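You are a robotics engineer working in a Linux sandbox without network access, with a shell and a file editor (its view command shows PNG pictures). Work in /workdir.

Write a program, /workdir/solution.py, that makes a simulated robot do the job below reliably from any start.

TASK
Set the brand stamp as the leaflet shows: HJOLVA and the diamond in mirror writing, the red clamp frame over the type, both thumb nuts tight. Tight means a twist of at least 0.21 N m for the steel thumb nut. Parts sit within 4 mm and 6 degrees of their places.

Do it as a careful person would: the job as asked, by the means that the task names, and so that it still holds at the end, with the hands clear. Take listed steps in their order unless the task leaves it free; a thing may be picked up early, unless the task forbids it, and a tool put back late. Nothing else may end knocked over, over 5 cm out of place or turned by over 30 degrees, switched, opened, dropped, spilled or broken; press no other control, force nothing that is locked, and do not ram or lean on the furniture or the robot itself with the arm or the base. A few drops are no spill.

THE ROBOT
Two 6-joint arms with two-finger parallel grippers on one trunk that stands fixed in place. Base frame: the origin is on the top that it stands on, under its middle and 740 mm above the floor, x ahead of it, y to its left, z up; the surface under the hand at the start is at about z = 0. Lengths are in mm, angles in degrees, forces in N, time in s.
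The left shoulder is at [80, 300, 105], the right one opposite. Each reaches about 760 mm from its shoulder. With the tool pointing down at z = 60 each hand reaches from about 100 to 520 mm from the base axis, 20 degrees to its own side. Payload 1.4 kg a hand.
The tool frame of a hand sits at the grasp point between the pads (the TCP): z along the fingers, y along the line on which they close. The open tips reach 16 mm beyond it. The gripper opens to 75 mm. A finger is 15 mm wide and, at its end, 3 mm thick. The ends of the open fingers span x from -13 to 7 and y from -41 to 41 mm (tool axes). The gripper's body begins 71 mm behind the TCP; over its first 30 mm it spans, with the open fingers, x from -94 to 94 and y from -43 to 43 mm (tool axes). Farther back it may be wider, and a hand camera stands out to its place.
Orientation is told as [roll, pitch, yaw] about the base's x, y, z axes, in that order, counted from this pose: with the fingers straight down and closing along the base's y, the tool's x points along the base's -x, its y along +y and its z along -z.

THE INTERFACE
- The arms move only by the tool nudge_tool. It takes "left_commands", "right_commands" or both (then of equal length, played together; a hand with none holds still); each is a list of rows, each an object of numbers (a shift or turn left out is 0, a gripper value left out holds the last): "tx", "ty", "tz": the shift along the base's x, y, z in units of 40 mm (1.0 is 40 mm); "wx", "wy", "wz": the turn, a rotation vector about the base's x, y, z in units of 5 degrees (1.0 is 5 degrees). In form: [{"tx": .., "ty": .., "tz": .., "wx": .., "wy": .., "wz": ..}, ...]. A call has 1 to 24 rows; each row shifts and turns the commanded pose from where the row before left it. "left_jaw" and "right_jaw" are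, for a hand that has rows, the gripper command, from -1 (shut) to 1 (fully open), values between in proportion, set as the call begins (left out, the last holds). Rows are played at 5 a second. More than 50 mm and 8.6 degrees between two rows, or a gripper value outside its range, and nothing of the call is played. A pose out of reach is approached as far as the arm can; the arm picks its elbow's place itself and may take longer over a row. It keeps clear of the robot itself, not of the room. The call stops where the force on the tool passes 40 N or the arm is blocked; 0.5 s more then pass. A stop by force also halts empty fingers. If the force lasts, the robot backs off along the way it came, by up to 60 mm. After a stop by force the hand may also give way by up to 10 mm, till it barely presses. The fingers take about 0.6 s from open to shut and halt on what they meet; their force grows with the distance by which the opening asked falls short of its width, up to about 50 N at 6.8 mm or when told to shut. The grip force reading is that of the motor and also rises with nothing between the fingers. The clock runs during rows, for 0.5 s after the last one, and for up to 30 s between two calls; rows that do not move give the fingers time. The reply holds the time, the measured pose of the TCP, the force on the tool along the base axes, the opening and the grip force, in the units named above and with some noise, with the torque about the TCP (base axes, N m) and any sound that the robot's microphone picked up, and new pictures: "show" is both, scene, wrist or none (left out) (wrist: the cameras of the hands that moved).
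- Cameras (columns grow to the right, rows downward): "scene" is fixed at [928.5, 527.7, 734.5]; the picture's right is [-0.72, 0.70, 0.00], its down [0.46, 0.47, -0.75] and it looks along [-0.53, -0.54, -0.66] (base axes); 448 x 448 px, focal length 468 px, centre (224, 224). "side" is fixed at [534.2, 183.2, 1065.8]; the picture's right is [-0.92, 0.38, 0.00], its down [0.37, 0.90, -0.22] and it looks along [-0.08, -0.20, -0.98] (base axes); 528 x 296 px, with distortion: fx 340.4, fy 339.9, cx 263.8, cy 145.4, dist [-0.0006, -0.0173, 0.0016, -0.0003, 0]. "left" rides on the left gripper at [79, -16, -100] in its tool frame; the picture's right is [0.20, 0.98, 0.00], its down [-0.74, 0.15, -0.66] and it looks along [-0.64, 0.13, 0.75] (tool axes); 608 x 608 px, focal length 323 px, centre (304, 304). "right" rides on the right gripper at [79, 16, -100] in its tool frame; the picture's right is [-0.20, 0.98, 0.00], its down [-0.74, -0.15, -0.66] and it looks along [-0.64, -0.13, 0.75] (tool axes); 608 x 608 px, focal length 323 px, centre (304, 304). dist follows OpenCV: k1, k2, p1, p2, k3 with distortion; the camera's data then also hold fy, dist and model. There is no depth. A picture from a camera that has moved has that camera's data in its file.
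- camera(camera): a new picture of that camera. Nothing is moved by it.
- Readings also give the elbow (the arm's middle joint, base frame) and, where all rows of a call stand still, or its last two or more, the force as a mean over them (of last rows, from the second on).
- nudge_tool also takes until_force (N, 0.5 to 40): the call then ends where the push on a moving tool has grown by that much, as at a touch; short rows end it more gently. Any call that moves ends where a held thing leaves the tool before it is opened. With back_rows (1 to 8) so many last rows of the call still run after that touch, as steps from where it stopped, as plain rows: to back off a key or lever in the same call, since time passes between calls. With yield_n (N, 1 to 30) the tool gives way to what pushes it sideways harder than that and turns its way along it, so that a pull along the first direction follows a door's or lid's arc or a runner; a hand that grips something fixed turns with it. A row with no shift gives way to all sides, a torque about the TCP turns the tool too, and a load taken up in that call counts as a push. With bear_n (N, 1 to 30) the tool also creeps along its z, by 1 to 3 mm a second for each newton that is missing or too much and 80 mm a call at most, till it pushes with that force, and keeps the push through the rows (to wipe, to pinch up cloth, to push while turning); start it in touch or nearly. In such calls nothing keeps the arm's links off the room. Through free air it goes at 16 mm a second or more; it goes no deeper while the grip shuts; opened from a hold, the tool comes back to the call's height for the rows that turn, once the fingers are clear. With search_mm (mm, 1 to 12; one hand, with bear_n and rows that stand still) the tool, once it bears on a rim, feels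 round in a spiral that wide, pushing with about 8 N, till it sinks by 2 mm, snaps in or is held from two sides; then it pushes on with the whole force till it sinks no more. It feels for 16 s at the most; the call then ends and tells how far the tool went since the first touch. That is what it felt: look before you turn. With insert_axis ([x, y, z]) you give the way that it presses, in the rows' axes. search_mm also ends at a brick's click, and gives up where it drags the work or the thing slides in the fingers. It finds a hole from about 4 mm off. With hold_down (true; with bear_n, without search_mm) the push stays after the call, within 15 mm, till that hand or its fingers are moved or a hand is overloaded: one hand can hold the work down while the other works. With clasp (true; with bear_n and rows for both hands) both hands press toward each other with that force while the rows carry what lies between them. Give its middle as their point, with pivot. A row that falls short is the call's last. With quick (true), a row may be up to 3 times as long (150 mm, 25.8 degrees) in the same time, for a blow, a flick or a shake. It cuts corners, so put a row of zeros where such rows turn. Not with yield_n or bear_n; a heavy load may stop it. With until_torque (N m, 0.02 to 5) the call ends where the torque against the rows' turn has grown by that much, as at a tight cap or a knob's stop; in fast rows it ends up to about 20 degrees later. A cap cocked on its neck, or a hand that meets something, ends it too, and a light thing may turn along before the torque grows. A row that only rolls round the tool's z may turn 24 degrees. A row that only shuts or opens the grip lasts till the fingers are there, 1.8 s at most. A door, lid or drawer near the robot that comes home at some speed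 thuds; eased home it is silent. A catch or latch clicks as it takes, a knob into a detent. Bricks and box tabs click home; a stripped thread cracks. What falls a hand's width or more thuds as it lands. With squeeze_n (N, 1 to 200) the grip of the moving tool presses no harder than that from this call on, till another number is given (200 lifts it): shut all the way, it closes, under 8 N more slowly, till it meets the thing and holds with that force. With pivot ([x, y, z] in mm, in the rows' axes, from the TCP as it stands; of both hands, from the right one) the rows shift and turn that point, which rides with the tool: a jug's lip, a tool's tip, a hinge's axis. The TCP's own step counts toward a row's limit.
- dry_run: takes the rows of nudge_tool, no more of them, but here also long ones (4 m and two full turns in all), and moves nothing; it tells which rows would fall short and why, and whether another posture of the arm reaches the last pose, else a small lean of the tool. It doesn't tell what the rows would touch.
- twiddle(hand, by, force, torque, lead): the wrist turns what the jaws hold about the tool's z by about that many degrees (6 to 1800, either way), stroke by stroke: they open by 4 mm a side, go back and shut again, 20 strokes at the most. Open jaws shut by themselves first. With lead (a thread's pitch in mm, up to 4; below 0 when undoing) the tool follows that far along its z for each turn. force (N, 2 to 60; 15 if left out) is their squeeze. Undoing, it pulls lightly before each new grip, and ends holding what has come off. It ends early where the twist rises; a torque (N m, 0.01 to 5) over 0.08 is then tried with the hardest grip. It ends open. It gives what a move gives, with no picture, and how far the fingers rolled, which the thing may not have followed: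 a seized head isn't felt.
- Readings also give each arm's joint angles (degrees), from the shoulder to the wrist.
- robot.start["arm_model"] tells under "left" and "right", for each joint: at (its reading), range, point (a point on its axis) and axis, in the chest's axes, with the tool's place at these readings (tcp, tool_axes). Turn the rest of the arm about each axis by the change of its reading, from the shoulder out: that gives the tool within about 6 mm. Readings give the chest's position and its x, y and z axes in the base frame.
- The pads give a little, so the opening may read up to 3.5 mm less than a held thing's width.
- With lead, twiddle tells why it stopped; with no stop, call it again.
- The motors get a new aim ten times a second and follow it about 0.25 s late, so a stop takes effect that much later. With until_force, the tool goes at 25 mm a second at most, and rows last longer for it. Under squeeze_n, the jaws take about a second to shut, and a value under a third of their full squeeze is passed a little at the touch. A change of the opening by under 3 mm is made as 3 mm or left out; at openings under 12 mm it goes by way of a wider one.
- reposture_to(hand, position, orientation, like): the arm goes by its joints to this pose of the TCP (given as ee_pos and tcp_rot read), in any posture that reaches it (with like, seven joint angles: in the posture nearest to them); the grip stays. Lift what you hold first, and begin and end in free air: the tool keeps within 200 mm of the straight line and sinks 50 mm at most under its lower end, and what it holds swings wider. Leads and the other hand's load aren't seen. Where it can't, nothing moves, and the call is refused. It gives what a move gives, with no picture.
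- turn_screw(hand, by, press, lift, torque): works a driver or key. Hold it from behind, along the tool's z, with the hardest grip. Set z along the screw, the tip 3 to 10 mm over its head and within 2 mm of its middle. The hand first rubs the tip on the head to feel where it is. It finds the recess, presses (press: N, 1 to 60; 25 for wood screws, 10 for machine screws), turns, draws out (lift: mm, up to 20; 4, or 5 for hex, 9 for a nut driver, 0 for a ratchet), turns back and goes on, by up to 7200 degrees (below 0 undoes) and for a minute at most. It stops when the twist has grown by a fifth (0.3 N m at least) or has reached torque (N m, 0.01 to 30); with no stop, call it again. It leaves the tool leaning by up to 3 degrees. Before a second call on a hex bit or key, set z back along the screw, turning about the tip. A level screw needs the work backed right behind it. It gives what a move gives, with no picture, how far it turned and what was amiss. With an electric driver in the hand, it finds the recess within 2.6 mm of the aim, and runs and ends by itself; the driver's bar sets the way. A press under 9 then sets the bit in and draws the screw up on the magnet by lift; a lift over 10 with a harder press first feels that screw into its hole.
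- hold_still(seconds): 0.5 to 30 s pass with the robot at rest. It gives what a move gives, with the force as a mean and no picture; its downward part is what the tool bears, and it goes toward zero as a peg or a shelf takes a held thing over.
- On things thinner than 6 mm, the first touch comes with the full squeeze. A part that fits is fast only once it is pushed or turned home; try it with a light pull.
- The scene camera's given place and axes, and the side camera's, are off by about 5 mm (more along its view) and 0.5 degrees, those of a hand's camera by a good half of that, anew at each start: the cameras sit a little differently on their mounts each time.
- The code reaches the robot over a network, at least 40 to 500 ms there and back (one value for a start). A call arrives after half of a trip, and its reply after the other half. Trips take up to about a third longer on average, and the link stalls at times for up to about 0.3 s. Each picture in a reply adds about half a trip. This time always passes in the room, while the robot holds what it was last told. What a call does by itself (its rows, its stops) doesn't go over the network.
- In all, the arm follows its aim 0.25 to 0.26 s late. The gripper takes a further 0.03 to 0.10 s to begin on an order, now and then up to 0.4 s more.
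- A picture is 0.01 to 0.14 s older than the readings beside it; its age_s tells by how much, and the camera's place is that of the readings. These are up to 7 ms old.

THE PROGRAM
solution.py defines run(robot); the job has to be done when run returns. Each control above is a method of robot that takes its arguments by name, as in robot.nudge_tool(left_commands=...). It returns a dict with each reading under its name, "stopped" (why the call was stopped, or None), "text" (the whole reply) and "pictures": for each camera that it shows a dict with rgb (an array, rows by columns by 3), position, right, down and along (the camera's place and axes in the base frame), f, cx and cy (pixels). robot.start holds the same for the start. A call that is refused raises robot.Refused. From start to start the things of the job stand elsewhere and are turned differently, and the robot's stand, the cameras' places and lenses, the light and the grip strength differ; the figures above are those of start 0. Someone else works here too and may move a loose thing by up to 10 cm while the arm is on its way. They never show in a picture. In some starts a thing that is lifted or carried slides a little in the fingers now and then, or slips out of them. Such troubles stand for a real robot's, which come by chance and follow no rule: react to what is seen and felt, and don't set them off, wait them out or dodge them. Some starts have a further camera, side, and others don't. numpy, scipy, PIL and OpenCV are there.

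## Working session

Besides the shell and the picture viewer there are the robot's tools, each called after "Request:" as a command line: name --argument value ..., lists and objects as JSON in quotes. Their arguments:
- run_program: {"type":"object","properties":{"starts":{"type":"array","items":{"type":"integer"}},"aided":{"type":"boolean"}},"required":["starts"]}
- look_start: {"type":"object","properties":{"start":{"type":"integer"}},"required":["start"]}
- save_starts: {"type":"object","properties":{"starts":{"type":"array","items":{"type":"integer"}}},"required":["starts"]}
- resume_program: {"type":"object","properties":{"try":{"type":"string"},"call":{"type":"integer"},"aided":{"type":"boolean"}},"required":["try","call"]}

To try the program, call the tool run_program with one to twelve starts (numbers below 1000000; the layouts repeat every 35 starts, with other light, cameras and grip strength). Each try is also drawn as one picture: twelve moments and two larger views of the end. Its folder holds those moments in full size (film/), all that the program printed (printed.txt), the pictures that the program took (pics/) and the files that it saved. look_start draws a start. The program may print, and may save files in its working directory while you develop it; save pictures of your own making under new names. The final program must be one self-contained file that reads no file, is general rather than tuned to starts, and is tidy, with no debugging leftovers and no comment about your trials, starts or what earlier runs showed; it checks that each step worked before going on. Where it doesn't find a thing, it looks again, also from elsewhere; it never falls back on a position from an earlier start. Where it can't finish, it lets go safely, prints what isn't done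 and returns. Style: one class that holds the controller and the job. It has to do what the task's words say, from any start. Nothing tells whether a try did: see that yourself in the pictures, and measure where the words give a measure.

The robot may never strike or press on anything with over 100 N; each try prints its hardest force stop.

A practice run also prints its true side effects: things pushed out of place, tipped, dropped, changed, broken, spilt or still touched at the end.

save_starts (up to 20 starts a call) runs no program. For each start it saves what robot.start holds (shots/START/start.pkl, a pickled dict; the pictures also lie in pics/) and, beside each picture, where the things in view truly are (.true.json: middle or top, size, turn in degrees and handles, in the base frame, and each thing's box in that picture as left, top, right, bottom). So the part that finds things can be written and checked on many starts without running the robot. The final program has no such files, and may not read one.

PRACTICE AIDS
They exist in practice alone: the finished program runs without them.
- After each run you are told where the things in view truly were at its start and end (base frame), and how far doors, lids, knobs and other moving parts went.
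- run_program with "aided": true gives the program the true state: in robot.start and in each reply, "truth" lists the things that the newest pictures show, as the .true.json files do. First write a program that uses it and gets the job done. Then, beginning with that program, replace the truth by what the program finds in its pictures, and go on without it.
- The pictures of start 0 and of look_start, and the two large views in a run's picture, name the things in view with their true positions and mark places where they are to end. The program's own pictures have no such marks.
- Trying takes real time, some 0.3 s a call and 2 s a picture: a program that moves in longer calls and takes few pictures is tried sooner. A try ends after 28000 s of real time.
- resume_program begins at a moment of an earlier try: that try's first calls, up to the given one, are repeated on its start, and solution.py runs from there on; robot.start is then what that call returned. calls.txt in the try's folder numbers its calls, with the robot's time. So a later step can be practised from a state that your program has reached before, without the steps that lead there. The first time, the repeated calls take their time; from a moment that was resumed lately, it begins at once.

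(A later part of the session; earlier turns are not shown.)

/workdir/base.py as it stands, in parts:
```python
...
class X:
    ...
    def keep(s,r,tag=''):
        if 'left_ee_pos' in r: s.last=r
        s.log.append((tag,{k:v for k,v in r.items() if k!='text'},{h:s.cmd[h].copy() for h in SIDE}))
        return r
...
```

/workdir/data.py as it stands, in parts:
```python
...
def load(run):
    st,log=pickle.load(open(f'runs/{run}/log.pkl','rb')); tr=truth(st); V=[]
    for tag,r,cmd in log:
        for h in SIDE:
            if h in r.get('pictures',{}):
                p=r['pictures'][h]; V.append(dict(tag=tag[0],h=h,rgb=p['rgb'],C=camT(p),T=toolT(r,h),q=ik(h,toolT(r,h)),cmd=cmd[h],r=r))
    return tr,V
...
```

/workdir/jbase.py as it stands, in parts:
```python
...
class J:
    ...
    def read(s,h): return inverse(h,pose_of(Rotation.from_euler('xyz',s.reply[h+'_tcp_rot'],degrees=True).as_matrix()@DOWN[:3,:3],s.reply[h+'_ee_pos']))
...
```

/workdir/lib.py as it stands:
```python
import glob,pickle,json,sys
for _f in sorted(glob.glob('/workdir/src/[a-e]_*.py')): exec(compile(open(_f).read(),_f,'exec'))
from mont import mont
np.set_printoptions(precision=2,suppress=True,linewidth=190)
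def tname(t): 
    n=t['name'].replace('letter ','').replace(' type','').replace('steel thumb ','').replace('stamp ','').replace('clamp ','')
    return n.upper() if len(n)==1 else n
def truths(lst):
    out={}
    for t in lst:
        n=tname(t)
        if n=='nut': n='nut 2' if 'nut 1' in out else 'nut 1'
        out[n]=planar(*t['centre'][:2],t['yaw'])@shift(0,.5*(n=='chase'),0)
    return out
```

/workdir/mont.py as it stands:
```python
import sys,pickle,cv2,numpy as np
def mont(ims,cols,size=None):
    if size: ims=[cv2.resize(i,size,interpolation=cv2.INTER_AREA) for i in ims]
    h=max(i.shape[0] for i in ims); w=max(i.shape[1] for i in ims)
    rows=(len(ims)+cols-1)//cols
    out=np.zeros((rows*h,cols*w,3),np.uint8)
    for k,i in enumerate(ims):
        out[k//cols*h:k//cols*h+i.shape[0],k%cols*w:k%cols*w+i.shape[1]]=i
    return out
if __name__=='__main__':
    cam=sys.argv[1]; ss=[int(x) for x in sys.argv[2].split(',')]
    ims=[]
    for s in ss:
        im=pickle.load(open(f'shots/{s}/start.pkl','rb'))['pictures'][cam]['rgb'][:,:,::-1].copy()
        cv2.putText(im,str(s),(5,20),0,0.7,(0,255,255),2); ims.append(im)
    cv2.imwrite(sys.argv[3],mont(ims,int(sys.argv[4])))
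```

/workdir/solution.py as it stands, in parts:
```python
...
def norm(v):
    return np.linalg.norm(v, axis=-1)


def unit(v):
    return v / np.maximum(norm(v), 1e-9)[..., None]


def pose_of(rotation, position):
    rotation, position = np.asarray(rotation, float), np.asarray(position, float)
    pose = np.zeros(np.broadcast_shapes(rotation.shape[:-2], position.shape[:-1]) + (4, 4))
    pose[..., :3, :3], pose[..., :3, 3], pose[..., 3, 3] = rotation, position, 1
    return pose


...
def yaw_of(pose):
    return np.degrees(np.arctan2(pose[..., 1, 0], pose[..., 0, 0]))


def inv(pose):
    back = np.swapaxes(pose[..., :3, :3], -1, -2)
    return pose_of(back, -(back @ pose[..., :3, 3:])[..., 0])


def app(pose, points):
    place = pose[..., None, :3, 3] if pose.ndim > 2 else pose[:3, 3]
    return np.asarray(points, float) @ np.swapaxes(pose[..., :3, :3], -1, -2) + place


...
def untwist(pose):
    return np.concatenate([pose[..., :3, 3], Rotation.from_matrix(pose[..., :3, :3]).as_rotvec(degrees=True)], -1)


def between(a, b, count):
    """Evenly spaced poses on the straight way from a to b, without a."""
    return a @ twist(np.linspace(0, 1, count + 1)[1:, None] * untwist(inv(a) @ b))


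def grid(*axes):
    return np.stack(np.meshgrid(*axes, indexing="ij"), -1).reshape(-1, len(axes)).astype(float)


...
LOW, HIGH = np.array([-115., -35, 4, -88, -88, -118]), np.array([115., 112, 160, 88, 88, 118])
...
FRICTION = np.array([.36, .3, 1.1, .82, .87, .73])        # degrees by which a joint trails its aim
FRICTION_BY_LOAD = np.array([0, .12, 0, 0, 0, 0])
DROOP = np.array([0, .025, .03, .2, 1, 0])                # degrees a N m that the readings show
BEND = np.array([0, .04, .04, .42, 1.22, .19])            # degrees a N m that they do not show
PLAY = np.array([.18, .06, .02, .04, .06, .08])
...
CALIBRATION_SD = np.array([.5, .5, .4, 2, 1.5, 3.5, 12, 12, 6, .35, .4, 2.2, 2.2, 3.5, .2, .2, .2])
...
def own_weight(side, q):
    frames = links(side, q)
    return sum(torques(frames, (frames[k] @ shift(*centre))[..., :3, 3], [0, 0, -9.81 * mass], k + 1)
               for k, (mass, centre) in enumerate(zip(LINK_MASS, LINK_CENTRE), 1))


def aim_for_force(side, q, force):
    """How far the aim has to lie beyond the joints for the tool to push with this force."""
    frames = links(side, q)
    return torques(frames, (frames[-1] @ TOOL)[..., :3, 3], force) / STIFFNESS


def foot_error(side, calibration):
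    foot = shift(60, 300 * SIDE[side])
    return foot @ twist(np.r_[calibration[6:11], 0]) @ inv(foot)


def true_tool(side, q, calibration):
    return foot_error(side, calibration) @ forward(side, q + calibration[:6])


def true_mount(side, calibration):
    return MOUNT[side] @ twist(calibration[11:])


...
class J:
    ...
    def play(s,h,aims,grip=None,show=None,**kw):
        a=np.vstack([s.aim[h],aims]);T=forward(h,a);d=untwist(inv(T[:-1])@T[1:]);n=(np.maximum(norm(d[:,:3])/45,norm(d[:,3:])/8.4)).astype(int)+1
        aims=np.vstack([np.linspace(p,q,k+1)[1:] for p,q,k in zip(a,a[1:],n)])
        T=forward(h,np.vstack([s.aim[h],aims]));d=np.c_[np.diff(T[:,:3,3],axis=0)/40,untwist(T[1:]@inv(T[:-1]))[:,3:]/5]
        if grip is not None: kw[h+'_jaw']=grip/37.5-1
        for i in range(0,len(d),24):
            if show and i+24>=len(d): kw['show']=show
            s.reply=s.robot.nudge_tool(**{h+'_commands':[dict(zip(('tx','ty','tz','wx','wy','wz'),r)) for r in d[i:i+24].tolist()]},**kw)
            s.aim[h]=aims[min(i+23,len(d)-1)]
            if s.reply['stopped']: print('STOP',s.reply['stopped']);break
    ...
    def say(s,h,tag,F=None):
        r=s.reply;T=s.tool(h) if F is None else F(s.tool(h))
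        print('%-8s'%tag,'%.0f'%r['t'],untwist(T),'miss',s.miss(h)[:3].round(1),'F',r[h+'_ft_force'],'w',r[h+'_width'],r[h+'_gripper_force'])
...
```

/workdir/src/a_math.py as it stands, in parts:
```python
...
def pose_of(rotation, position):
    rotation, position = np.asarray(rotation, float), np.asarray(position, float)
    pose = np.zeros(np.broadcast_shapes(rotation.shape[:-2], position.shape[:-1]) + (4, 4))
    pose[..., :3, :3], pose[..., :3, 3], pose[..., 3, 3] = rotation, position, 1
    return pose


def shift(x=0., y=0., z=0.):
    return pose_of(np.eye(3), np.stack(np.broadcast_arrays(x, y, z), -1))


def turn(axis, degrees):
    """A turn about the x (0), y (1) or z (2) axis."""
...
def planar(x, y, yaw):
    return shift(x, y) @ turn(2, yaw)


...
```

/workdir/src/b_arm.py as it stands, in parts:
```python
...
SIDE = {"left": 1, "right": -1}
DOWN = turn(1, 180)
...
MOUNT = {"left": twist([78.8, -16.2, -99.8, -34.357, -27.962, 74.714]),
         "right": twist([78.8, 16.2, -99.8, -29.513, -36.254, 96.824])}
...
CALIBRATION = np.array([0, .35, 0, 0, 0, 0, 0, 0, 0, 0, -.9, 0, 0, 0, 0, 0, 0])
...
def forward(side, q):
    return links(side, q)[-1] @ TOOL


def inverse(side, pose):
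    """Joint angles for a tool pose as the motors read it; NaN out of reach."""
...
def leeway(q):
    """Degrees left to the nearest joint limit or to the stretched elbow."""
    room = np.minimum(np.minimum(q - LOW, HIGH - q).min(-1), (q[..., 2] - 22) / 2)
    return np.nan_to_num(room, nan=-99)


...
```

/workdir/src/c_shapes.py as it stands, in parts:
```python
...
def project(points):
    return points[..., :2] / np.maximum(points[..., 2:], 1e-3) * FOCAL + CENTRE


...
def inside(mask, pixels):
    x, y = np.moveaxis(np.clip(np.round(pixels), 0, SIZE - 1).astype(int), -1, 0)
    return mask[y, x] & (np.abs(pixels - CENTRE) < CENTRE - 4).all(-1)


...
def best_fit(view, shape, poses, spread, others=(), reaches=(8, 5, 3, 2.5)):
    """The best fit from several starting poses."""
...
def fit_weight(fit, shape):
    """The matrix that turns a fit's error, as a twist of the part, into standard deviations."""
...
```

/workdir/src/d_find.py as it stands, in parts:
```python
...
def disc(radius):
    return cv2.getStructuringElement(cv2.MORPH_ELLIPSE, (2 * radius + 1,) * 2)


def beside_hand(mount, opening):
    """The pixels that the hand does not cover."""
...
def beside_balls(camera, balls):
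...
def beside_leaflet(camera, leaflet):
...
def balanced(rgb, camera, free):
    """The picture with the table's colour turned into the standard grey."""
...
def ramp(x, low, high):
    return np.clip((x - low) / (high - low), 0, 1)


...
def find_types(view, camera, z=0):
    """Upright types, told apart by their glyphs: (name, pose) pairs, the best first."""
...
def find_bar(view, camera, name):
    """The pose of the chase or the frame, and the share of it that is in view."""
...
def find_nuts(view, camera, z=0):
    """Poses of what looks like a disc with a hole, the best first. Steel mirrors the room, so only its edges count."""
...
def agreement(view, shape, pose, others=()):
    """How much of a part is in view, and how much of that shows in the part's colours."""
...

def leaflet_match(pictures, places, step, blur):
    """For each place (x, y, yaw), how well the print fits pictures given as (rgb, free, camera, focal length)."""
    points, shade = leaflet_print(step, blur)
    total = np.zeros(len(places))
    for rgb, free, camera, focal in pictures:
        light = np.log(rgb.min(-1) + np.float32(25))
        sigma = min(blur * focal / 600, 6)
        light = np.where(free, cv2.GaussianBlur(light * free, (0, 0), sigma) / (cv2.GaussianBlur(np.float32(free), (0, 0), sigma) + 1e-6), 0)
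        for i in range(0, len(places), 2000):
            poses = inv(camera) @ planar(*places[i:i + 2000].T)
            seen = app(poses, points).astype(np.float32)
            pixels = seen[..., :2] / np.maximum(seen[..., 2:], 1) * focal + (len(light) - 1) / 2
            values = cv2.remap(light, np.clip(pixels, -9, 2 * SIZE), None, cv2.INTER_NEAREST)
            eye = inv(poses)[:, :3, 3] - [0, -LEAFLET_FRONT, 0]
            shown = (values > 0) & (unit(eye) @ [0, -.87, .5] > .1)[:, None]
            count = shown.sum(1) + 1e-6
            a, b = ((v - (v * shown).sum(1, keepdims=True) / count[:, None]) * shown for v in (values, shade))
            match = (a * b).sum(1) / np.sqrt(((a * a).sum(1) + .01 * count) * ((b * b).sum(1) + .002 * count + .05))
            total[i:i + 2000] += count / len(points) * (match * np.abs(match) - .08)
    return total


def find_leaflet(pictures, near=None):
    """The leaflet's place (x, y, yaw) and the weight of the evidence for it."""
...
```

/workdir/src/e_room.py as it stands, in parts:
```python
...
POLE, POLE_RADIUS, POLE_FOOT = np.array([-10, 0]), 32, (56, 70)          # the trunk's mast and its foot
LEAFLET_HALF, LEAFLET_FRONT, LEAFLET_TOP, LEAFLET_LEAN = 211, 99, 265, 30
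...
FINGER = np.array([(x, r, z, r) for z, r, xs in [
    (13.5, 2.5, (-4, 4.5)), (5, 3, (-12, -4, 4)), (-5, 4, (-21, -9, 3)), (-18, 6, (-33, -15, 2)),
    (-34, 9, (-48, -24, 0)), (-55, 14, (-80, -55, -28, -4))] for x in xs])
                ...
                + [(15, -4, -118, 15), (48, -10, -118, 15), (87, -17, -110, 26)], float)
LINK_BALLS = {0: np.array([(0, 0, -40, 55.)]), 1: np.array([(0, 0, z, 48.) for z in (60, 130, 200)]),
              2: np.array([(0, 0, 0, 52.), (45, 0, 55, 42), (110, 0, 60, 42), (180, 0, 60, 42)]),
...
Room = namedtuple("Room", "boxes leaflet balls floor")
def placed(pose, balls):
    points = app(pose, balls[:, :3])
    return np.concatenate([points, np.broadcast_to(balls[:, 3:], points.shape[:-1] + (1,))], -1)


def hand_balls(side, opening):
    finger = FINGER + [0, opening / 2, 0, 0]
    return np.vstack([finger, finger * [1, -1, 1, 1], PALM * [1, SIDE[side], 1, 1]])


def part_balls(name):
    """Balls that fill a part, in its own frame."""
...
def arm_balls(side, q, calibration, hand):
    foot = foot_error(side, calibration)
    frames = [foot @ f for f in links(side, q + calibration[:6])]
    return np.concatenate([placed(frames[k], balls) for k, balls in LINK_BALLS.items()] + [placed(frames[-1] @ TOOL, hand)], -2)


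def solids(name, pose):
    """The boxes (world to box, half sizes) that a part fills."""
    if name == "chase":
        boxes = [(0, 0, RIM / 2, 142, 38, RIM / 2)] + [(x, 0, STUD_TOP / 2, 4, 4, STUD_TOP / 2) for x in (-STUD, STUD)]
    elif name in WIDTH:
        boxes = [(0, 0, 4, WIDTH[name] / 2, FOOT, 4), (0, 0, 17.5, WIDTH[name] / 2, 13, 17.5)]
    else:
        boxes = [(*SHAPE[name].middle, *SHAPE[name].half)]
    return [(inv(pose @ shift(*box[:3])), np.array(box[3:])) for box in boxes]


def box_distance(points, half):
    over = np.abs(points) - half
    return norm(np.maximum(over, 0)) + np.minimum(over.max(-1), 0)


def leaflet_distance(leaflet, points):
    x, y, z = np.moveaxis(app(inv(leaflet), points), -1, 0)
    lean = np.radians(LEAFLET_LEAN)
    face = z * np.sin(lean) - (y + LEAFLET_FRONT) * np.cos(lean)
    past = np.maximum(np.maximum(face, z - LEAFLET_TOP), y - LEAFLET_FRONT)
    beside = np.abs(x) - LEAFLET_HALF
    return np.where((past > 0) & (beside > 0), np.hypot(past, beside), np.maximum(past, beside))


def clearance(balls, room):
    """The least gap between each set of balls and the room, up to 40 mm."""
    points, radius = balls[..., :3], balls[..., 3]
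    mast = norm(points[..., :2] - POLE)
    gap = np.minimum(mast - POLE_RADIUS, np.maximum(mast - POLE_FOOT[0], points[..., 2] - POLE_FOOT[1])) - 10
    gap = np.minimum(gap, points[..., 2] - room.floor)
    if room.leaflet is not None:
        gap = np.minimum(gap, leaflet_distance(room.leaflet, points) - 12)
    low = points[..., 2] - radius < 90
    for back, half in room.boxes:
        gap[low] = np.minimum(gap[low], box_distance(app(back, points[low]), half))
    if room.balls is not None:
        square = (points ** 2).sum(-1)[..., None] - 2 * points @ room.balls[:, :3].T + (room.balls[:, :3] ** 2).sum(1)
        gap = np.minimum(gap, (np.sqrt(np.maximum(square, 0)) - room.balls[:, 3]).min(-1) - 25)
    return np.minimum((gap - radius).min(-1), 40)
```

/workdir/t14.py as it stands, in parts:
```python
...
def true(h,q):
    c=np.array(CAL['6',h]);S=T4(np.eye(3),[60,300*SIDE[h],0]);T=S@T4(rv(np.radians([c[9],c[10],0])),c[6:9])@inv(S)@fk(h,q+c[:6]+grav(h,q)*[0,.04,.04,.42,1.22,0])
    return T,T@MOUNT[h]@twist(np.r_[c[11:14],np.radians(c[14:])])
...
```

```bash
cd /workdir && cat > t23.py <<'E'
exec(open('/workdir/lib.py').read())
LF={5:(634,174,-94),7:(569,188,-86)}
def leaf(s):
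    th=sum((json.load(open(f'shots/{s}/pics/000_{c}.true.json'))['things'] for c in ('scene','side','left','right')),[])
    L=[t for t in th if t['name']=='leaflet'];return planar(*L[0]['centre'][:2],L[0]['yaw']) if L else planar(*LF[s])
for r,z,p in [(170,130,0),(150,150,10),(190,170,15),(200,200,25),(260,230,45),(280,250,50),(300,220,45)]:
    q=inverse('left',shift(60+r,300,z)@turn(1,-p)@DOWN);b=arm_balls('left',q,CALIBRATION,hand_balls('left',14))
    print(r,z,p,q,leeway(q),'x',(b[:,0]-b[:,3]).min().round(),(b[:,0]+b[:,3]).max().round(),'cam',(forward('left',q)@MOUNT['left'])[:3,3])
look=inverse('left',shift(60+290,300,240)@turn(1,-45)@DOWN)
for az in (20,30):
  out=[]
  for s in range(35):
    d=pickle.load(open(f'shots/{s}/start.pkl','rb'));L=leaf(s);m=[]
    for h in SIDE:
        q0=inverse(h,pose_of(Rotation.from_euler('xyz',d[h+'_tcp_rot'],degrees=True).as_matrix()@DOWN[:3,:3],d[h+'_ee_pos']))
        q1=look+[-az*SIDE[h],0,0,0,0,0]
        b=arm_balls(h,np.linspace(q0,q1,20),CALIBRATION,hand_balls(h,75));g=(leaflet_distance(L,b[...,:3])-b[...,3]).min(-1)
        if g.min()<45: out.append((s,h[0],int(g[0]),int(g.min()),int(g[-1])))
  print(az,out)
E
python3 t23.py
```

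```text
170 130 0 [  0.   -12.72 114.69  78.03   0.    -0.  ] 9.971392713148902 x -34.0 374.0 cam [151.2 283.8 229.8]
150 150 10 [  0.   -25.89 117.78  78.11   0.    -0.  ] 9.113223995434147 x -91.0 324.0 cam [115.07 283.8  234.6 ]
190 170 15 [  0.   -20.91 110.45  75.46   0.    -0.  ] 12.53550330552251 x -70.0 347.0 cam [148.05 283.8  246.  ]
200 200 25 [  0.   -26.   107.83  73.16   0.    -0.  ] 9.003223664844036 x -92.0 324.0 cam [146.41 283.8  257.15]
260 230 45 [  0.   -29.9  110.99  53.92   0.    -0.  ] 5.096366899736481 x -107.0 348.0 cam [193.71 283.8  244.85]
280 250 50 [  0.   -28.69 108.69  50.     0.    -0.  ] 6.3120020033173745 x -103.0 359.0 cam [212.9  283.8  253.79]
300 220 45 [  0.   -22.4  109.57  47.83   0.    -0.  ] 12.59735183918923 x -77.0 388.0 cam [233.71 283.8  234.85]
20 [(10, 'l', 42, 42, 120), (12, 'r', 18, 18, 84), (23, 'r', 36, 36, 126), (26, 'l', 33, 33, 112), (29, 'r', 32, 32, 157), (30, 'r', 26, 26, 109), (34, 'r', 43, 43, 125)]
30 [(10, 'l', 42, 42, 149), (12, 'r', 18, 18, 111), (15, 'r', 49, 43, 174), (23, 'r', 36, 36, 126), (26, 'l', 33, 33, 149), (29, 'r', 32, 32, 165), (30, 'r', 26, 24, 149), (34, 'r', 43, 43, 166)]
```

```bash
cd /workdir && python3 - <<'E'
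s=open('src/e_room.py').read()
s=s.replace("""    return np.where((past > 0) & (beside > 0), np.hypot(past, beside), np.maximum(past, beside))
""","""    sheet = np.where((past > 0) & (beside > 0), np.hypot(past, beside), np.maximum(past, beside))
    return np.minimum(sheet, LEAFLET_FRONT + 10 - y)
""").replace("""def leaflet_distance(leaflet, points):
""","""def leaflet_distance(leaflet, points):
    \"\"\"The distance to the leaflet on its stand, or to the wall behind it.\"\"\"
""").replace("gap = np.minimum(gap, points[..., 2] - room.floor)","gap = np.minimum(gap, points[..., 2] - room.floor + 8 * (radius < 5))")
s=s.replace('''def solids(name, pose):
    """The boxes (world to box, half sizes) that a part fills."""''','''def solids(name, pose, margin):
    """The boxes (world to box, half sizes) that a part fills."""''').replace("np.array(box[3:])) for box","np.array(box[3:]) + margin) for box")
s+='''def path_clearance(side, a, b, calibration, hand, room):
    count = int(np.abs((b - a) * [1, 1, 1, .6, .5, .4]).max() / 1.5) + 2
    return clearance(arm_balls(side, np.linspace(a, b, count), calibration, hand), room).min()


def route(side, start, goal, calibration, hand, room):
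    """Joint waypoints of a clear way from start to goal, or None."""
    needed = min(12, clearance(arm_balls(side, np.array([start, goal]), calibration, hand), room).min() - 1.5)

    def clear(a, b):
        return path_clearance(side, a, b, calibration, hand, room) >= needed

    if clear(start, goal):
        return [goal]
    random = np.random.default_rng(0)
    mix = random.uniform(-.15, 1.15, (600, 6))
    mix[:, 1:4] = mix[:, 1:2]
    vias = start + mix * (goal - start)
    tools = forward(side, vias)
    back = unit(tools[:, :2, 3] - [60, 300 * SIDE[side]]) * -random.uniform(-30, 170, (600, 1))
    vias = inverse(side, shift(*back.T, random.uniform(5, 110, 600)) @ tools @ turn(1, -random.uniform(0, 25, 600)))
    vias = vias[leeway(vias) > 3]
    vias = vias[clearance(arm_balls(side, vias, calibration, hand), room) > 15]
    leaving, arriving = [], []
    for via in vias[np.argsort(norm(vias - start) + norm(vias - goal))[:120]]:
        leaves, arrives = clear(start, via), clear(via, goal)
        if leaves and arrives:
            return [via, goal]
        leaving, arriving = leaving + [via] * int(leaves), arriving + [via] * int(arrives)
    return next(([a, b, goal] for a in leaving[:12] for b in arriving[:12] if clear(a, b)), None)


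# ---------------------------------------------------------------- ways to hold a part and to look at the table
HOVER = 62
LOOKOUT, PARKED = np.array([0, -27, 108, 53, 0, 0.]), np.array([0, -21, 110, 75, 0, 0.])
LEANS = -40, -30, -20, -10, 0, 10, 20, 30, 38, 45, 50

Grip = namedtuple("Grip", "tool width skew cost")        # tables with one row for each way to hold a part


def grip_pose(name, around, lean, offset=0):
    """The tool in a part's frame, its fingertips reaching down to just above the foot."""
    angle = np.radians(lean)
    height = (15 if name in WIDTH else 1.5) + 5 * np.cos(angle) + 7 * np.abs(np.sin(angle))
    return turn(2, around) @ shift(offset, 0, height) @ DOWN @ turn(1, -np.asarray(lean)) @ shift(z=-11)


def grips_of(name):
    """Skewed fingers turn a type square as they shut; that serves where nothing else reaches."""
    if name in WIDTH:
        around, lean, offset, skew = grid((0, 90, 180, 270), LEANS, (-3, 0, 3), (0, -13, 13, -25, 25)).T
        width = np.where(around % 180 == 0, 26, WIDTH[name])
    elif name == "frame":
        around, lean, offset, skew = grid((0, 180), LEANS, (0, -25, 25, -50, 50), (0,)).T
        width = np.full(len(lean), 54)
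    else:
        around, lean, offset, skew = grid(np.arange(0, 360, 15), LEANS, (0,), (0,)).T
        width = np.full(len(lean), 28)
    cost = (lean / 22) ** 2 + np.abs(offset) / 10 + np.abs(skew) / 2
    return Grip(grip_pose(name, around, lean, offset), width, skew, cost)


def above(tool, height=HOVER):
    """The pose from which the fingers come down on a grip."""
    way = [0, 0, 1] - .7 * tool[..., :3, 2] * [1, 1, 0]
    return pose_of(tool[..., :3, :3], tool[..., :3, 3] + height * way)


def overhang(name, tool):
    """How far the fingers stand out over a type's side toward its neighbour."""
    x, _, z, radius = np.moveaxis(placed(tool, FINGER), -1, 0)
    return np.maximum(np.where(z - radius < FACE, radius - x, 0).max(-1) - WIDTH[name] / 2, 0)


def viewpoints(side):
    swing, radius, height, pitch, roll = grid(np.arange(-45, 106, 15), np.arange(160, 530, 72), (145, 215),
                                              (-10, 10, 28, 45), (-70, -35, 0, 35, 70)).T
    q = inverse(side, planar(60, 300 * SIDE[side], -SIDE[side] * swing) @ shift(radius, 0, height) @ turn(1, -pitch) @ turn(2, roll) @ DOWN)
    return q[leeway(q) > 4]


def sight(cameras, points, free):
    """From 0 to 1, how well each camera shows a thing at each point."""
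    seen = app(inv(cameras), points)
    distance = norm(seen)
    steep = (cameras[..., 2, 3, None] - points[:, 2]) / distance
    return inside(free, project(seen)) * (seen[..., 2] > 60) * ramp(steep, .45, .65) * ramp(-distance, -560, -280)


def well_inside(free):
    return cv2.erode(np.uint8(free), disc(22), borderValue=0) > 0


'''
open('src/e_room.py','w').write(s)
E
cat > src/f_job.py <<'E'
# ---------------------------------------------------------------- the job
LOOSE = ["chase", *WIDTH, "frame", *NUTS]
Sighting = namedtuple("Sighting", "side joints pose weight spot")


class Typesetter:
    """Drives both arms, keeps a map of the parts and sets the stamp. A step that fails raises RuntimeError."""

    def __init__(self, robot):
        self.robot, self.reply = robot, robot.start
        self.calibration = {side: CALIBRATION.copy() for side in SIDE}
        self.aim, self.goal, self.trail, self.first = {}, {}, {}, {}
        self.parking, self.working = {}, None
        self.held, self.in_hand = None, None      # the part in the working hand, and its pose in the tool's frame
        self.spots, self.guesses = [], []         # every place (x, y, yaw) where a part has been seen standing
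        self.spot = {}                            # for each part on the table, which of these it stands at
        self.seated = {}                          # for each part in the stamp, its pose on the chase
        self.sightings, self.covariance = [], np.diag(np.tile(CALIBRATION_SD, 2) ** 2)
        self.leaflet, self.surveyed, self.snapshots, self.view = None, False, [], None
        self.tight = set()

    # ------------------------------------------------------------ moving an arm
    def reading(self, side):
        rotation = Rotation.from_euler("xyz", self.reply[side + "_tcp_rot"], degrees=True).as_matrix()
        return inverse(side, pose_of(rotation @ DOWN[:3, :3], self.reply[side + "_ee_pos"]))

    def joints(self, side):
        q = self.reading(side)
        return q + BEND * own_weight(side, q) - PLAY * np.tanh((self.aim.get(side, q) - q) / .3)

    def tool(self, side):
        return true_tool(side, self.joints(side), self.calibration[side])

    def mount(self, side):
        return true_mount(side, self.calibration[side])

    def joints_for(self, side, tool):
        return inverse(side, inv(foot_error(side, self.calibration[side])) @ tool) - self.calibration[side][:6]

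    def opening(self, side):
        return self.reply[side + "_width"]

    def take_over(self, side):
        """Makes the arm's commanded pose a known one: the one where it stands."""
        q = self.reading(side)
        self.goal[side], self.trail[side] = self.joints(side), np.zeros(6)
        self.aim[side] = np.clip(q - DROOP * own_weight(side, q), LOW + 1, HIGH - 1)
        tool = forward(side, self.aim[side])
        angles = Rotation.from_matrix(tool[:3, :3] @ DOWN[:3, :3].T).as_euler("xyz", degrees=True)
        self.reply = self.robot.reposture_to(hand=side, position=tool[:3, 3].tolist(), orientation=angles.tolist())

    def play(self, side, aims, opening=None, show="none", **options):
        """Sends the motors through a list of joint aims."""
        aims = np.vstack([self.aim[side], aims])
        tools = forward(side, aims)
        steps = untwist(inv(tools[:-1]) @ tools[1:])
        counts = np.maximum(norm(steps[:, :3]) / 45, norm(steps[:, 3:]) / 8.2).astype(int) + 1
        aims = np.vstack([aims[0]] + [np.linspace(a, b, n + 1)[1:] for a, b, n in zip(aims, aims[1:], counts)])
        tools = forward(side, aims)
        rows = np.c_[np.diff(tools[:, :3, 3], axis=0) / 40, untwist(tools[1:] @ inv(tools[:-1]))[:, 3:] / 5]
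        if opening is not None:
            options[side + "_jaw"] = float(np.clip(opening / 37.5 - 1, -1, 1))
        for i in range(0, len(rows), 24):
            options[side + "_commands"] = [dict(zip(("tx", "ty", "tz", "wx", "wy", "wz"), row)) for row in rows[i:i + 24].tolist()]
            self.reply = self.robot.nudge_tool(show=show if i + 24 >= len(rows) else "none", **options)
            self.aim[side] = aims[min(i + 24, len(rows))]
            if reason := self.reply["stopped"]:
                self.take_over(side)
                raise RuntimeError(f"the {side} arm was stopped: {reason}")

    def wait(self, side, rows=1, **options):
        self.play(side, [self.aim[side]] * rows, **options)

    def aim_for(self, side, q, trail, force=(0, 0, 0)):
        """The aim that brings the joints to q against gravity and friction, and pushes with a force."""
        weight = own_weight(side, q)
        load = 1.7 * (self.held is not None and self.held not in NUTS)
        return (q - (BEND + DROOP) * weight + trail * (FRICTION + PLAY + FRICTION_BY_LOAD * np.abs(weight))
                + aim_for_force(side, q, np.add(force, [0, 0, load])))

    def glide(self, side, path, force=(0, 0, 0), **options):
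        if leeway(path).min() < -2:
            raise RuntimeError(f"the {side} arm does not reach that far")
        trails = []
        for step in np.diff(np.vstack([self.goal[side], path]), axis=0):
            self.trail[side] = np.clip(self.trail[side] + step / .15, -1, 1)
            trails.append(self.trail[side])
        aims = self.aim_for(side, path, np.array(trails), force)
        self.goal[side] = path[-1]
        self.play(side, np.vstack([aims, aims[-1]]), **options)

    def line(self, side, tool, step=7., **options):
        start = true_tool(side, self.goal[side], self.calibration[side])
        way = untwist(inv(start) @ tool)
        count = int(max(norm(way[:3]), 3 * norm(way[3:])) / step) + 1
        self.glide(side, self.joints_for(side, between(start, tool, count)), **options)

    def push(self, side, force):
        self.glide(side, self.goal[side][None], force=force)

    def swing(self, side, waypoints, **options):
        path = [self.goal[side][None]]
        for q in waypoints:
            start = path[-1][-1]
            tools = forward(side, np.linspace(start, q, 21))
            steps = untwist(inv(tools[:-1]) @ tools[1:]) * 20
            t = np.linspace(0, 1, int(max(norm(steps[:, :3]).max() / 30, norm(steps[:, 3:]).max() / 6)) + 3)[1:, None]
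            path.append(start + (t - .3 * np.sin(2 * np.pi * t) / (2 * np.pi)) * (q - start))
        self.glide(side, np.vstack(path[1:]), **options)
        if np.abs(self.joints(side) - self.goal[side]).max() > 6:
            self.take_over(side)
            raise RuntimeError(f"the {side} arm did not arrive")

    def settle(self, side, tolerance=.8, tries=7):
        """Creeps against the joints' friction until the tool is where it should be."""
        for _ in range(tries):
            wanted, tool = true_tool(side, self.goal[side], self.calibration[side]), self.tool(side)
            miss = (tool - wanted)[:3, 3] * [1, 1, .5]
            if norm(miss) < tolerance and norm(untwist(tool @ inv(wanted))[3:]) < tolerance:
                return
            error = self.goal[side] - self.joints(side)
            way, off = np.sign(error), np.abs(error) > [.08, .2, .2, .15, .2, .3]
            expected = self.aim_for(side, self.goal[side], way)
            further = way * np.maximum(way * self.aim[side] + np.clip(.7 * np.abs(error), .12, 3), way * expected - .4)
            aim = np.where(way == np.sign(self.aim[side] - self.reading(side)), further, expected - .15 * way)
            self.trail[side] = np.where(off, way, self.trail[side])
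            self.play(side, [np.where(off, aim, self.aim[side])] * 2)

    def wiggle(self, side, sideways, down):
        aim = self.aim_for(side, self.goal[side], 0, [0, 0, -down])
        circle = [(sideways * np.cos(a), sideways * np.sin(a), 0) for a in np.linspace(0, 4 * np.pi, 20)]
        self.play(side, [aim + aim_for_force(side, self.goal[side], force) for force in circle] + [aim])

    # ------------------------------------------------------------ finding a way
    def balls(self, side, opening):
        held = [placed(self.in_hand, part_balls(self.held))] if self.held and side == self.working else []
        return np.vstack([hand_balls(side, opening), *held])

    def other_arm(self, side):
        other = next(s for s in SIDE if s != side)
        return arm_balls(other, self.parking.get(other, self.goal[other]), self.calibration[other], hand_balls(other, 14))

    def room(self, side, without=()):
        boxes = [box for name in [*self.spot, *self.seated] if name not in without
                 for box in solids(name, self.pose(name), 0 if name == "chase" or name in self.seated else 3)]
        return Room(boxes, self.leaflet, self.other_arm(side), 0 if self.surveyed else 45)

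    def travel(self, side, goal, opening=None):
        if self.working not in (None, side):
            self.park()
        self.working = side
        hand = self.balls(side, max(opening or 0, self.opening(side)))
        waypoints = route(side, self.goal[side], goal, self.calibration[side], hand, self.room(side))
        if waypoints is None:
            raise RuntimeError(f"there is no clear way for the {side} arm")
        self.swing(side, waypoints, opening=opening)

    def park(self):
        if self.working:
            self.travel(self.working, self.parking[self.working], 14)
        self.working = None

    def strain(self, side, tools):
        """How awkward it is for an arm to come down to each tool pose; infinite out of reach."""
        q = self.joints_for(side, np.stack([tools, above(tools)]))
        room = leeway(q).min(0)
        return np.where(room > 3, 20 / np.maximum(room, 1) + (np.nan_to_num(q[0, ..., 4]) / 35) ** 2, np.inf)

    def effort(self, side, tools, opening, room):
        """The strain, with a cost for tight room on top."""
        cost, opening = self.strain(side, tools), np.broadcast_to(opening, len(tools))
        for width in np.unique(opening):
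            i = np.nonzero(np.isfinite(cost) & (opening == width))[0]
            for height in (0, 20, HOVER):
                balls = arm_balls(side, self.joints_for(side, above(tools[i], height)), self.calibration[side], hand_balls(side, width))
                gap = clearance(balls, room)
                cost[i] += np.where(gap > 0, np.maximum(8 - gap, 0) / 6, np.inf)
                i = i[gap > 0]
        return cost

    # ------------------------------------------------------------ the map
    def pose(self, name):
        if name in self.seated:
            return self.pose("chase") @ self.seated[name]
        return planar(*self.spots[self.spot[name]])

    def misfits(self, sightings, state):
        calibration, spots = dict(zip(SIDE, state[:34].reshape(2, -1))), state[34:].reshape(-1, 3)
        sides, q, seen, weights, spot = (np.array(column) for column in zip(*sightings))
        for side in set(sides):
            i = sides == side
            seen[i] = true_tool(side, q[i], calibration[side]) @ true_mount(side, calibration[side]) @ seen[i]
        return (weights @ untwist(inv(seen) @ planar(*spots[spot].T))[..., None])[..., 0]

    def linearise(self, sightings, state):
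        misfits = self.misfits(sightings, state)
        slopes = np.zeros(misfits.shape + state.shape)
        starts = [np.array([17 * (s.side == "right") for s in sightings]), np.array([34 + 3 * s.spot for s in sightings])]
        for start, size in zip(starts, (17, 3)):
            for k in range(size):
                step = np.zeros_like(state)
                step[start + k] = .01
                slopes[np.arange(len(start)), :, start + k] = (self.misfits(sightings, state + step) - misfits) / .01
        return misfits, slopes

    def state(self):
        return np.concatenate([*self.calibration.values(), *self.spots])

    def solve(self):
        """Adjusts both arms' calibration and all places to all sightings."""
        state, expected = self.state(), np.concatenate([CALIBRATION, CALIBRATION, *self.guesses])
        prior = 1 / np.r_[CALIBRATION_SD, CALIBRATION_SD, [40, 40, 15] * len(self.spots)] ** 2
        for _ in range(3):
            misfits, slopes = self.linearise(self.sightings, state)
            trust = np.minimum(1, 3 / norm(misfits))[:, None]
            slopes, misfits = (slopes * trust[..., None] ** .5).reshape(-1, len(state)), (misfits * trust ** .5).ravel()
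            info, pull = slopes.T @ slopes + np.diag(prior), slopes.T @ misfits + prior * (state - expected)
            for k, (side, (q, position)) in enumerate(self.first.items()):
                own = slice(17 * k, 17 * k + 17)
                miss = np.array([true_tool(side, q, c)[:3, 3] - position for c in state[own] + .01 * np.eye(18, 17, -1)])
                slope = (miss[1:] - miss[0]) / .01
                info[own, own] += slope @ slope.T
                pull[own] += slope @ miss[0]
            self.covariance = np.linalg.inv(info)
            state = state - self.covariance @ pull
        self.calibration, self.spots = dict(zip(SIDE, state[:34].reshape(2, -1))), list(state[34:].reshape(-1, 3))

    def surprise(self, sighting):
        """How badly a sighting fits the place where the part was."""
        if sighting.spot >= (len(self.covariance) - 34) / 3:
            return np.inf
        misfit, slope = (a[0] for a in self.linearise([sighting], self.state()[:len(self.covariance)]))
        return misfit @ np.linalg.solve(slope @ self.covariance @ slope.T + np.eye(6), misfit)

    def note(self, name, fit, camera):
        """Enters a part that was seen on the table, at a new place if it is no longer at its old one."""
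        sighting = Sighting(self.view.side, self.view.joints, fit.pose, fit_weight(fit, SHAPE[name]), self.spot.get(name))
        surprise = self.surprise(sighting) if name in self.spot else np.inf
        self.say("  saw", name, "q %.2f n %d s %.0f" % (fit.quality, fit.count, surprise))  #dbg
        if surprise > 70:
            pose = camera @ fit.pose
            guess = np.array([pose[0, 3], pose[1, 3], yaw_of(pose)])
            if name in self.spot and norm(guess[:2] - self.pose(name)[:2, 3]) < 25 and norm(fit.pose[:3, 3]) > 280:
                return
            self.spot[name] = len(self.spots)
            self.spots.append(guess)
            self.guesses.append(guess)
        self.sightings.append(sighting._replace(spot=self.spot[name]))

    # ------------------------------------------------------------ looking
    def camera(self):
        return true_tool(self.view.side, self.view.joints, self.calibration[self.view.side]) @ self.mount(self.view.side)

    def scene(self, name):
        """The parts that may hide this one in the newest picture, or lie behind it."""
        back = inv(self.camera())
        names = [*self.seated, "chase"] if "chase" in self.spot else []
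        held = [(SHAPE[self.held], inv(self.mount(self.view.side)) @ self.in_hand)] if self.held not in (None, name) else []
        return [(SHAPE[other], back @ self.pose(other)) for other in names if other != name] + held

    def measure(self, name, poses, spread, reaches=(8, 5, 3, 2.5)):
        """The best fit of a part from some poses in the room, if the newest picture bears it out."""
        others = self.scene(name)
        fit = best_fit(self.view, SHAPE[name], inv(self.camera()) @ np.array(poses), spread, others, reaches)
        if fit is None:
            return None
        quality, count, colour = (.74, 32, .45) if name in WIDTH else (.82, 24, .85) if name in NUTS else (.62, 45, .7)
        if fit.quality > quality and fit.count >= count and agreement(self.view, SHAPE[name], fit.pose, others)[1] > colour:
            return fit
        self.say("  no", name, "q %.2f n %d" % (fit.quality, fit.count), np.array(agreement(self.view, SHAPE[name], fit.pose, others))) if fit.quality > .5 else None  #dbg
        return None

    def snap(self, side):
        self.wait(side, show="wrist")
        rgb, camera = self.reply["pictures"][side]["rgb"], self.tool(side) @ self.mount(side)
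        free = beside_hand(self.mount(side), self.opening(side)) & beside_balls(camera, self.other_arm(side))
        if not self.surveyed:
            self.snapshots.append((side, self.joints(side), rgb, free))
        if self.leaflet is not None:
            free = free & beside_leaflet(camera, self.leaflet)
        self.view = View(side, self.joints(side), balanced(rgb, camera, free), free)
        self.keep()  #dbg

    def same_way_round(self, name, pose):
        turned = name in EITHER_WAY_ROUND and name in self.spot and self.pose(name)[:2, 0] @ pose[:2, 0] < 0
        return pose @ turn(2, 180 * turned)

    def look(self, side):
        """Takes a wrist picture and enters all that it shows. Returns the names of the parts that were seen."""
        self.snap(side)
        self.say("look", side)  #dbg
        if self.held:
            self.check_hand(side)
        camera, seen = self.camera(), []
        wanted = [name for name in LOOSE if name not in self.seated and name != self.held]
        for name, pose in find_types(self.view, camera):
            if name in wanted and name not in seen:
                poses = self.same_way_round(name, pose) @ turn(2, [0, 15, -15, 30, -30] if name == "O" else [0])
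                if fit := self.measure(name, poses, [15, 15, 15, 4, 4, 6]):
                    self.note(name, fit, camera)
                    seen.append(name)
        for name in ("chase", "frame"):
            if name in wanted:
                pose, share = find_bar(self.view, camera, name)
                poses = [self.same_way_round(name, pose)] if share > .4 else []
                poses.insert(name == "frame", self.pose(name)) if name in self.spot else None
                if poses and (fit := self.measure(name, poses, [12, 12, 12, 3, 3, 3])):
                    self.note(name, fit, camera)
                    seen.append(name)
        seen += self.note_nuts(camera, [name for name in NUTS if name in wanted])
        if seen:
            self.solve()
        return seen

    def note_nuts(self, camera, names):
        """The nuts look alike, so each that is seen is taken for the one that was nearest."""
        poses = [pose for pose in find_nuts(self.view, camera) if "chase" not in self.spot
                 or box_distance(app(inv(self.pose("chase")), pose[:3, 3]), SHAPE["chase"].half) > 5] if names else []
        fits = [fit for pose in poses if (fit := self.measure(NUTS[0], [pose], [8, 8, 5, 2, 2, 1]))]
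        pairs = [(norm((camera @ fit.pose - self.pose(name))[:2, 3]) if name in self.spot else 45, k, name)
                 for k, fit in enumerate(fits) for name in names]
        taken = {}
        for distance, k, name in sorted(pairs):
            if distance < 130 and name not in taken and k not in taken.values():
                taken[name] = k
                self.note(name, fits[k], camera)
        return list(taken)

    def check_hand(self, side):
        """Measures how the held part sits in the fingers."""
        if self.opening(side) < 15:
            raise RuntimeError(f"the {self.held} has left the fingers")
        spread = [5, 2, 5, 2, 2, 2] if self.held in NUTS else [6, 6, 6, 3, 5, 3]
        tool = self.tool(side)
        poses = [tool @ shift(x, 0, z) @ self.in_hand for x, z in ((0, 0), (0, 5), (5, 0), (-5, 0), (0, 10))]
        if fit := self.measure(self.held, poses, spread):
            self.say("  in hand", untwist(inv(self.in_hand) @ self.mount(side) @ fit.pose), "q %.2f n %d" % (fit.quality, fit.count))  #dbg
            self.in_hand = self.mount(side) @ fit.pose

    def look_at(self, points, weights, used):
        """Looks from the viewpoint that shows most of some weighted points. Returns the parts that were seen."""
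        choices = []
        for side in [self.working] if self.held else SIDE:
            q = viewpoints(side)
            cameras = true_tool(side, q, self.calibration[side]) @ self.mount(side)
            gain = sight(cameras, points, well_inside(beside_hand(self.mount(side), 14))) @ weights
            gain *= (1 - np.abs(q - self.goal[side]).max(1) / 700) * (1 if side == self.working else .8)
            for other, before in used:
                gain *= np.minimum(1, norm(q - before) / 50) if other == side else 1
            best = np.argsort(-gain)[:300]
            gap = clearance(arm_balls(side, q[best], self.calibration[side], self.balls(side, 14)), self.room(side))
            choices += [(gain[i], side, q[i]) for i in best[gap > 30][:1]]
        _, side, q = max(choices, key=lambda choice: choice[0])
        used.append((side, q))
        self.travel(side, q, None if self.held else 14)
        return self.look(side)

    def search(self, names, around=None, views=26):
        """Looks over the table, first of all round a place, until these parts are on the map."""
        points = grid(np.arange(20, 860, 28), np.arange(-520, 600, 28), [20])
        weights = np.exp(-(norm(points[:, :2] - [330, 50]) / 480) ** 2)
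        weights *= (leaflet_distance(self.leaflet, points) > 15) & (norm(points[:, :2] - POLE) > POLE_FOOT[0])
        if around is not None:
            weights *= 1 + 200 * (norm(points[:, :2] - around) < 125)
        used = []
        while missing := [name for name in names if name not in self.spot]:
            if len(used) == views:
                raise LookupError(f"the {' and the '.join(missing)} cannot be found")
            self.look_at(points, weights, used)
            weights *= 1 - .93 * sight(self.camera(), points, well_inside(self.view.free))

    def inspect(self, name):
        """Looks at the whole of a part that is on the map, and searches for it if it is not there."""
        shape, pose, used = SHAPE[name], self.pose(name), []
        points = app(pose, shape.middle + shape.half * grid(np.linspace(-1, 1, 7), (-1, 1), [0]))
        if not any(name in self.look_at(points, np.ones(len(points)), used) for _ in range(2)):
            del self.spot[name]
            self.search([name], pose[:2, 3])

    def place_leaflet(self, near=None):
        pictures = [(rgb, free, true_tool(side, q, self.calibration[side]) @ self.mount(side), FOCAL) for side, q, rgb, free in self.snapshots]
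        if near is None:
            scene = self.robot.start["pictures"]["scene"]
            camera = pose_of(np.c_[scene["right"], scene["down"], scene["along"]], scene["position"])
            pictures.append((scene["rgb"], np.ones(scene["rgb"].shape[:2], bool), camera, scene["f"]))
        place, weight = find_leaflet(pictures, near)
        self.say("leaflet", place, "%.2f" % weight)  #dbg
        if weight > .25:
            self.leaflet = planar(*place)

    def survey(self):
        """Finds the leaflet, which the arms must keep clear of, and then all parts."""
        for side in SIDE:
            self.first[side] = self.joints(side), np.array(self.reply[side + "_ee_pos"])
            self.take_over(side)
        for side in SIDE:
            self.snap(side)
        for swing, roll in ((22, 0), (38, 0), (22, 50), (22, -50)):
            for side in SIDE:
                self.swing(side, [LOOKOUT + np.array([-swing, 0, 0, 0, 0, roll]) * SIDE[side]], opening=14)
                self.snap(side)
            self.place_leaflet()
            if self.leaflet is not None:
                break
        else:
            raise LookupError("the leaflet cannot be found")
        for side in SIDE:
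            self.look(side)
        for side in SIDE:
            choices = PARKED + np.outer([0, -12, -25], np.eye(6)[0]) * SIDE[side]
            gap = clearance(arm_balls(side, choices, CALIBRATION, hand_balls(side, 14)), Room([], self.leaflet, None, 0))
            self.parking[side] = choices[np.argmax(np.minimum(gap, 35))]
            self.swing(side, [self.parking[side]])
        self.search(LOOSE)
        self.inspect("chase")
        self.place_leaflet([*self.leaflet[:2, 3], yaw_of(self.leaflet)])
        self.surveyed, self.snapshots = True, []
        self.audit()  #dbg

#MORE
E
cat > src/g_dbg.py <<'E'
import pickle
np.set_printoptions(precision=1,suppress=True,linewidth=170)
def _say(self,*a): print('%4.0f'%self.reply['t'],*a)
Typesetter.say=_say
def _keep(self):
    self.n=getattr(self,'n',0)+1;v=self.view
    for t in self.reply.get('truth',[]): self.__dict__.setdefault('tr',{})[t['name']+(str([round(c/40) for c in t['centre'][:2]]) if 'nut' in t['name'] else '')]=t
    cv2.imwrite('v%03d.jpg'%self.n,self.reply['pictures'][v.side]['rgb'][...,::-1],[1,96])
    pickle.dump(dict(t=self.reply['t'],side=v.side,joints=v.joints,free=np.packbits(v.free),cal=self.calibration,held=self.held,in_hand=self.in_hand,seated=self.seated,poses={n:self.pose(n) for n in self.spot},leaflet=self.leaflet,truth=self.reply.get('truth'),width=self.opening(v.side)),open('v%03d.pkl'%self.n,'wb'))
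Typesetter.keep=_keep
def _audit(self):
    print('MAP',{n:self.spots[i].round(1).tolist() for n,i in self.spot.items()})
    for s in SIDE: print('CAL',s,self.calibration[s].round(2).tolist())
    print('SD',np.sqrt(np.diag(self.covariance))[:34].round(2).tolist())
Typesetter.audit=_audit
E
cat > build.py <<'E'
import glob,sys,re
src=''.join(open(f).read() for f in sorted(glob.glob('/workdir/src/[a-f]_*.py')))
if 'final' in sys.argv: src=''.join(l for l in src.splitlines(True) if not l.rstrip().endswith('#dbg'))
else: src+='\n'+open('/workdir/src/g_dbg.py').read()
for f in sys.argv[1:]:
    if f.endswith('.py'): src+='\n'+open(f).read()
open('/workdir/solution.py','w').write(src);compile(src,'s','exec');print(len(src.splitlines()),'lines')
E
cat > x1.py <<'E'
def run(robot):
    j=Typesetter(robot);j.survey();j.park()
E
python3 build.py x1.py
```

```text
1271 lines
```

Request:
run_program --starts '[6]' --aided true

```text
start 6: the program crashed; ended at 24 s after 12 calls; force stops 0; side effects: none; picture: runs/013_start6/film.png
truly, at the start (base frame, mm): stamp chase middle [380.0, 50.0, 20.0], turned -90.0 degrees; diamond type middle [266.0, -260.0, 18.0], turned -70.0 degrees; letter a type middle [434.0, -257.0, 18.0], turned 130.0 degrees; letter v type middle [295.0, 182.0, 18.0], turned 155.0 degrees; letter l type middle [332.0, -306.0, 18.0], turned -96.0 degrees; letter o type middle [292.0, 436.0, 18.0], turned 149.0 degrees; letter j type middle [429.0, -143.0, 18.0], turned 175.0 degrees; letter h type middle [494.0, 80.0, 18.0], turned -2.0 degrees; clamp frame middle [136.0, 90.0, 5.0], turned -92.0 degrees; steel thumb nut middle [482.0, 158.0, 6.0], turned -22.0 degrees; steel thumb nut middle [229.0, -32.0, 6.0], turned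 117.0 degrees; leaflet middle [638.0, 63.0, 133.0], turned -93.0 degrees; trial roll middle [690.0, -500.0, 49.0], turned -130.0 degrees
truly, at the end (base frame, mm): stamp chase middle [380.0, 50.0, 20.0], turned -90.0 degrees; diamond type middle [266.0, -260.0, 18.0], turned -70.0 degrees; letter a type middle [434.0, -257.0, 18.0], turned 130.0 degrees; letter v type middle [295.0, 182.0, 18.0], turned 155.0 degrees; letter l type middle [332.0, -306.0, 18.0], turned -96.0 degrees; letter o type middle [292.0, 436.0, 18.0], turned 149.0 degrees; letter j type middle [429.0, -143.0, 18.0], turned 175.0 degrees; letter h type middle [494.0, 80.0, 18.0], turned -2.0 degrees; clamp frame middle [136.0, 90.0, 5.0], turned -92.0 degrees; steel thumb nut middle [482.0, 158.0, 6.0], turned -22.0 degrees; steel thumb nut middle [229.0, -32.0, 6.0], turned 117.0 degrees
  13 leaflet [657.  63. -95.] 0.47
  16 look left
  16   saw J q 0.97 n 35 s inf
  16   saw nut 1 q 0.96 n 52 s inf
  17 look right
  17   saw A q 0.97 n 35 s inf
  17   saw H q 0.97 n 37 s inf
  17   no nut 1 q 0.69 n 52 [1. 1.]
  17   saw nut 2 q 0.90 n 52 s inf
Traceback (most recent call last):
  File "solution.py", line 1271, in run
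    j=Typesetter(robot);j.survey();j.park()
                        ~~~~~~~~^^
  File "solution.py", line 1246, in survey
    self.search(LOOSE)
    ~~~~~~~~~~~^^^^^^^
  File "solution.py", line 1201, in search
    self.look_at(points, weights, used)
    ~~~~~~~~~~~~^^^^^^^^^^^^^^^^^^^^^^^
  File "solution.py", line 1185, in look_at
    _, side, q = max(choices, key=lambda choice: choice[0])
                 ~~~^^^^^^^^^^^^^^^^^^^^^^^^^^^^^^^^^^^^^^^
ValueError: max() iterable argument is empty
```

```bash
cd /workdir && python3 - <<'E'
s=open('src/e_room.py').read()
s=s.replace("LINK_BALLS = {0: np.array([(0, 0, -40, 55.)]), 1: np.array([(0, 0, z, 48.) for z in (60, 130, 200)]),","LINK_BALLS = {1: np.array([(0, 0, z, 48.) for z in (70, 135, 200)]),")
open('src/e_room.py','w').write(s)
s=open('src/f_job.py').read()
s=s.replace("""        return arm_balls(other, self.parking.get(other, self.goal[other]), self.calibration[other], hand_balls(other, 14))
""","""        balls = arm_balls(other, self.parking.get(other, self.goal[other]), self.calibration[other], hand_balls(other, 14))
        return np.vstack([balls, *[(60, 300 * SIDE[other], z, 55) for z in (20, 90)]])
""").replace("best[gap > 30][:1]","best[gap > 22][:1]")
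open('src/f_job.py','w').write(s)
E
python3 build.py x1.py
```

```text
1272 lines
```

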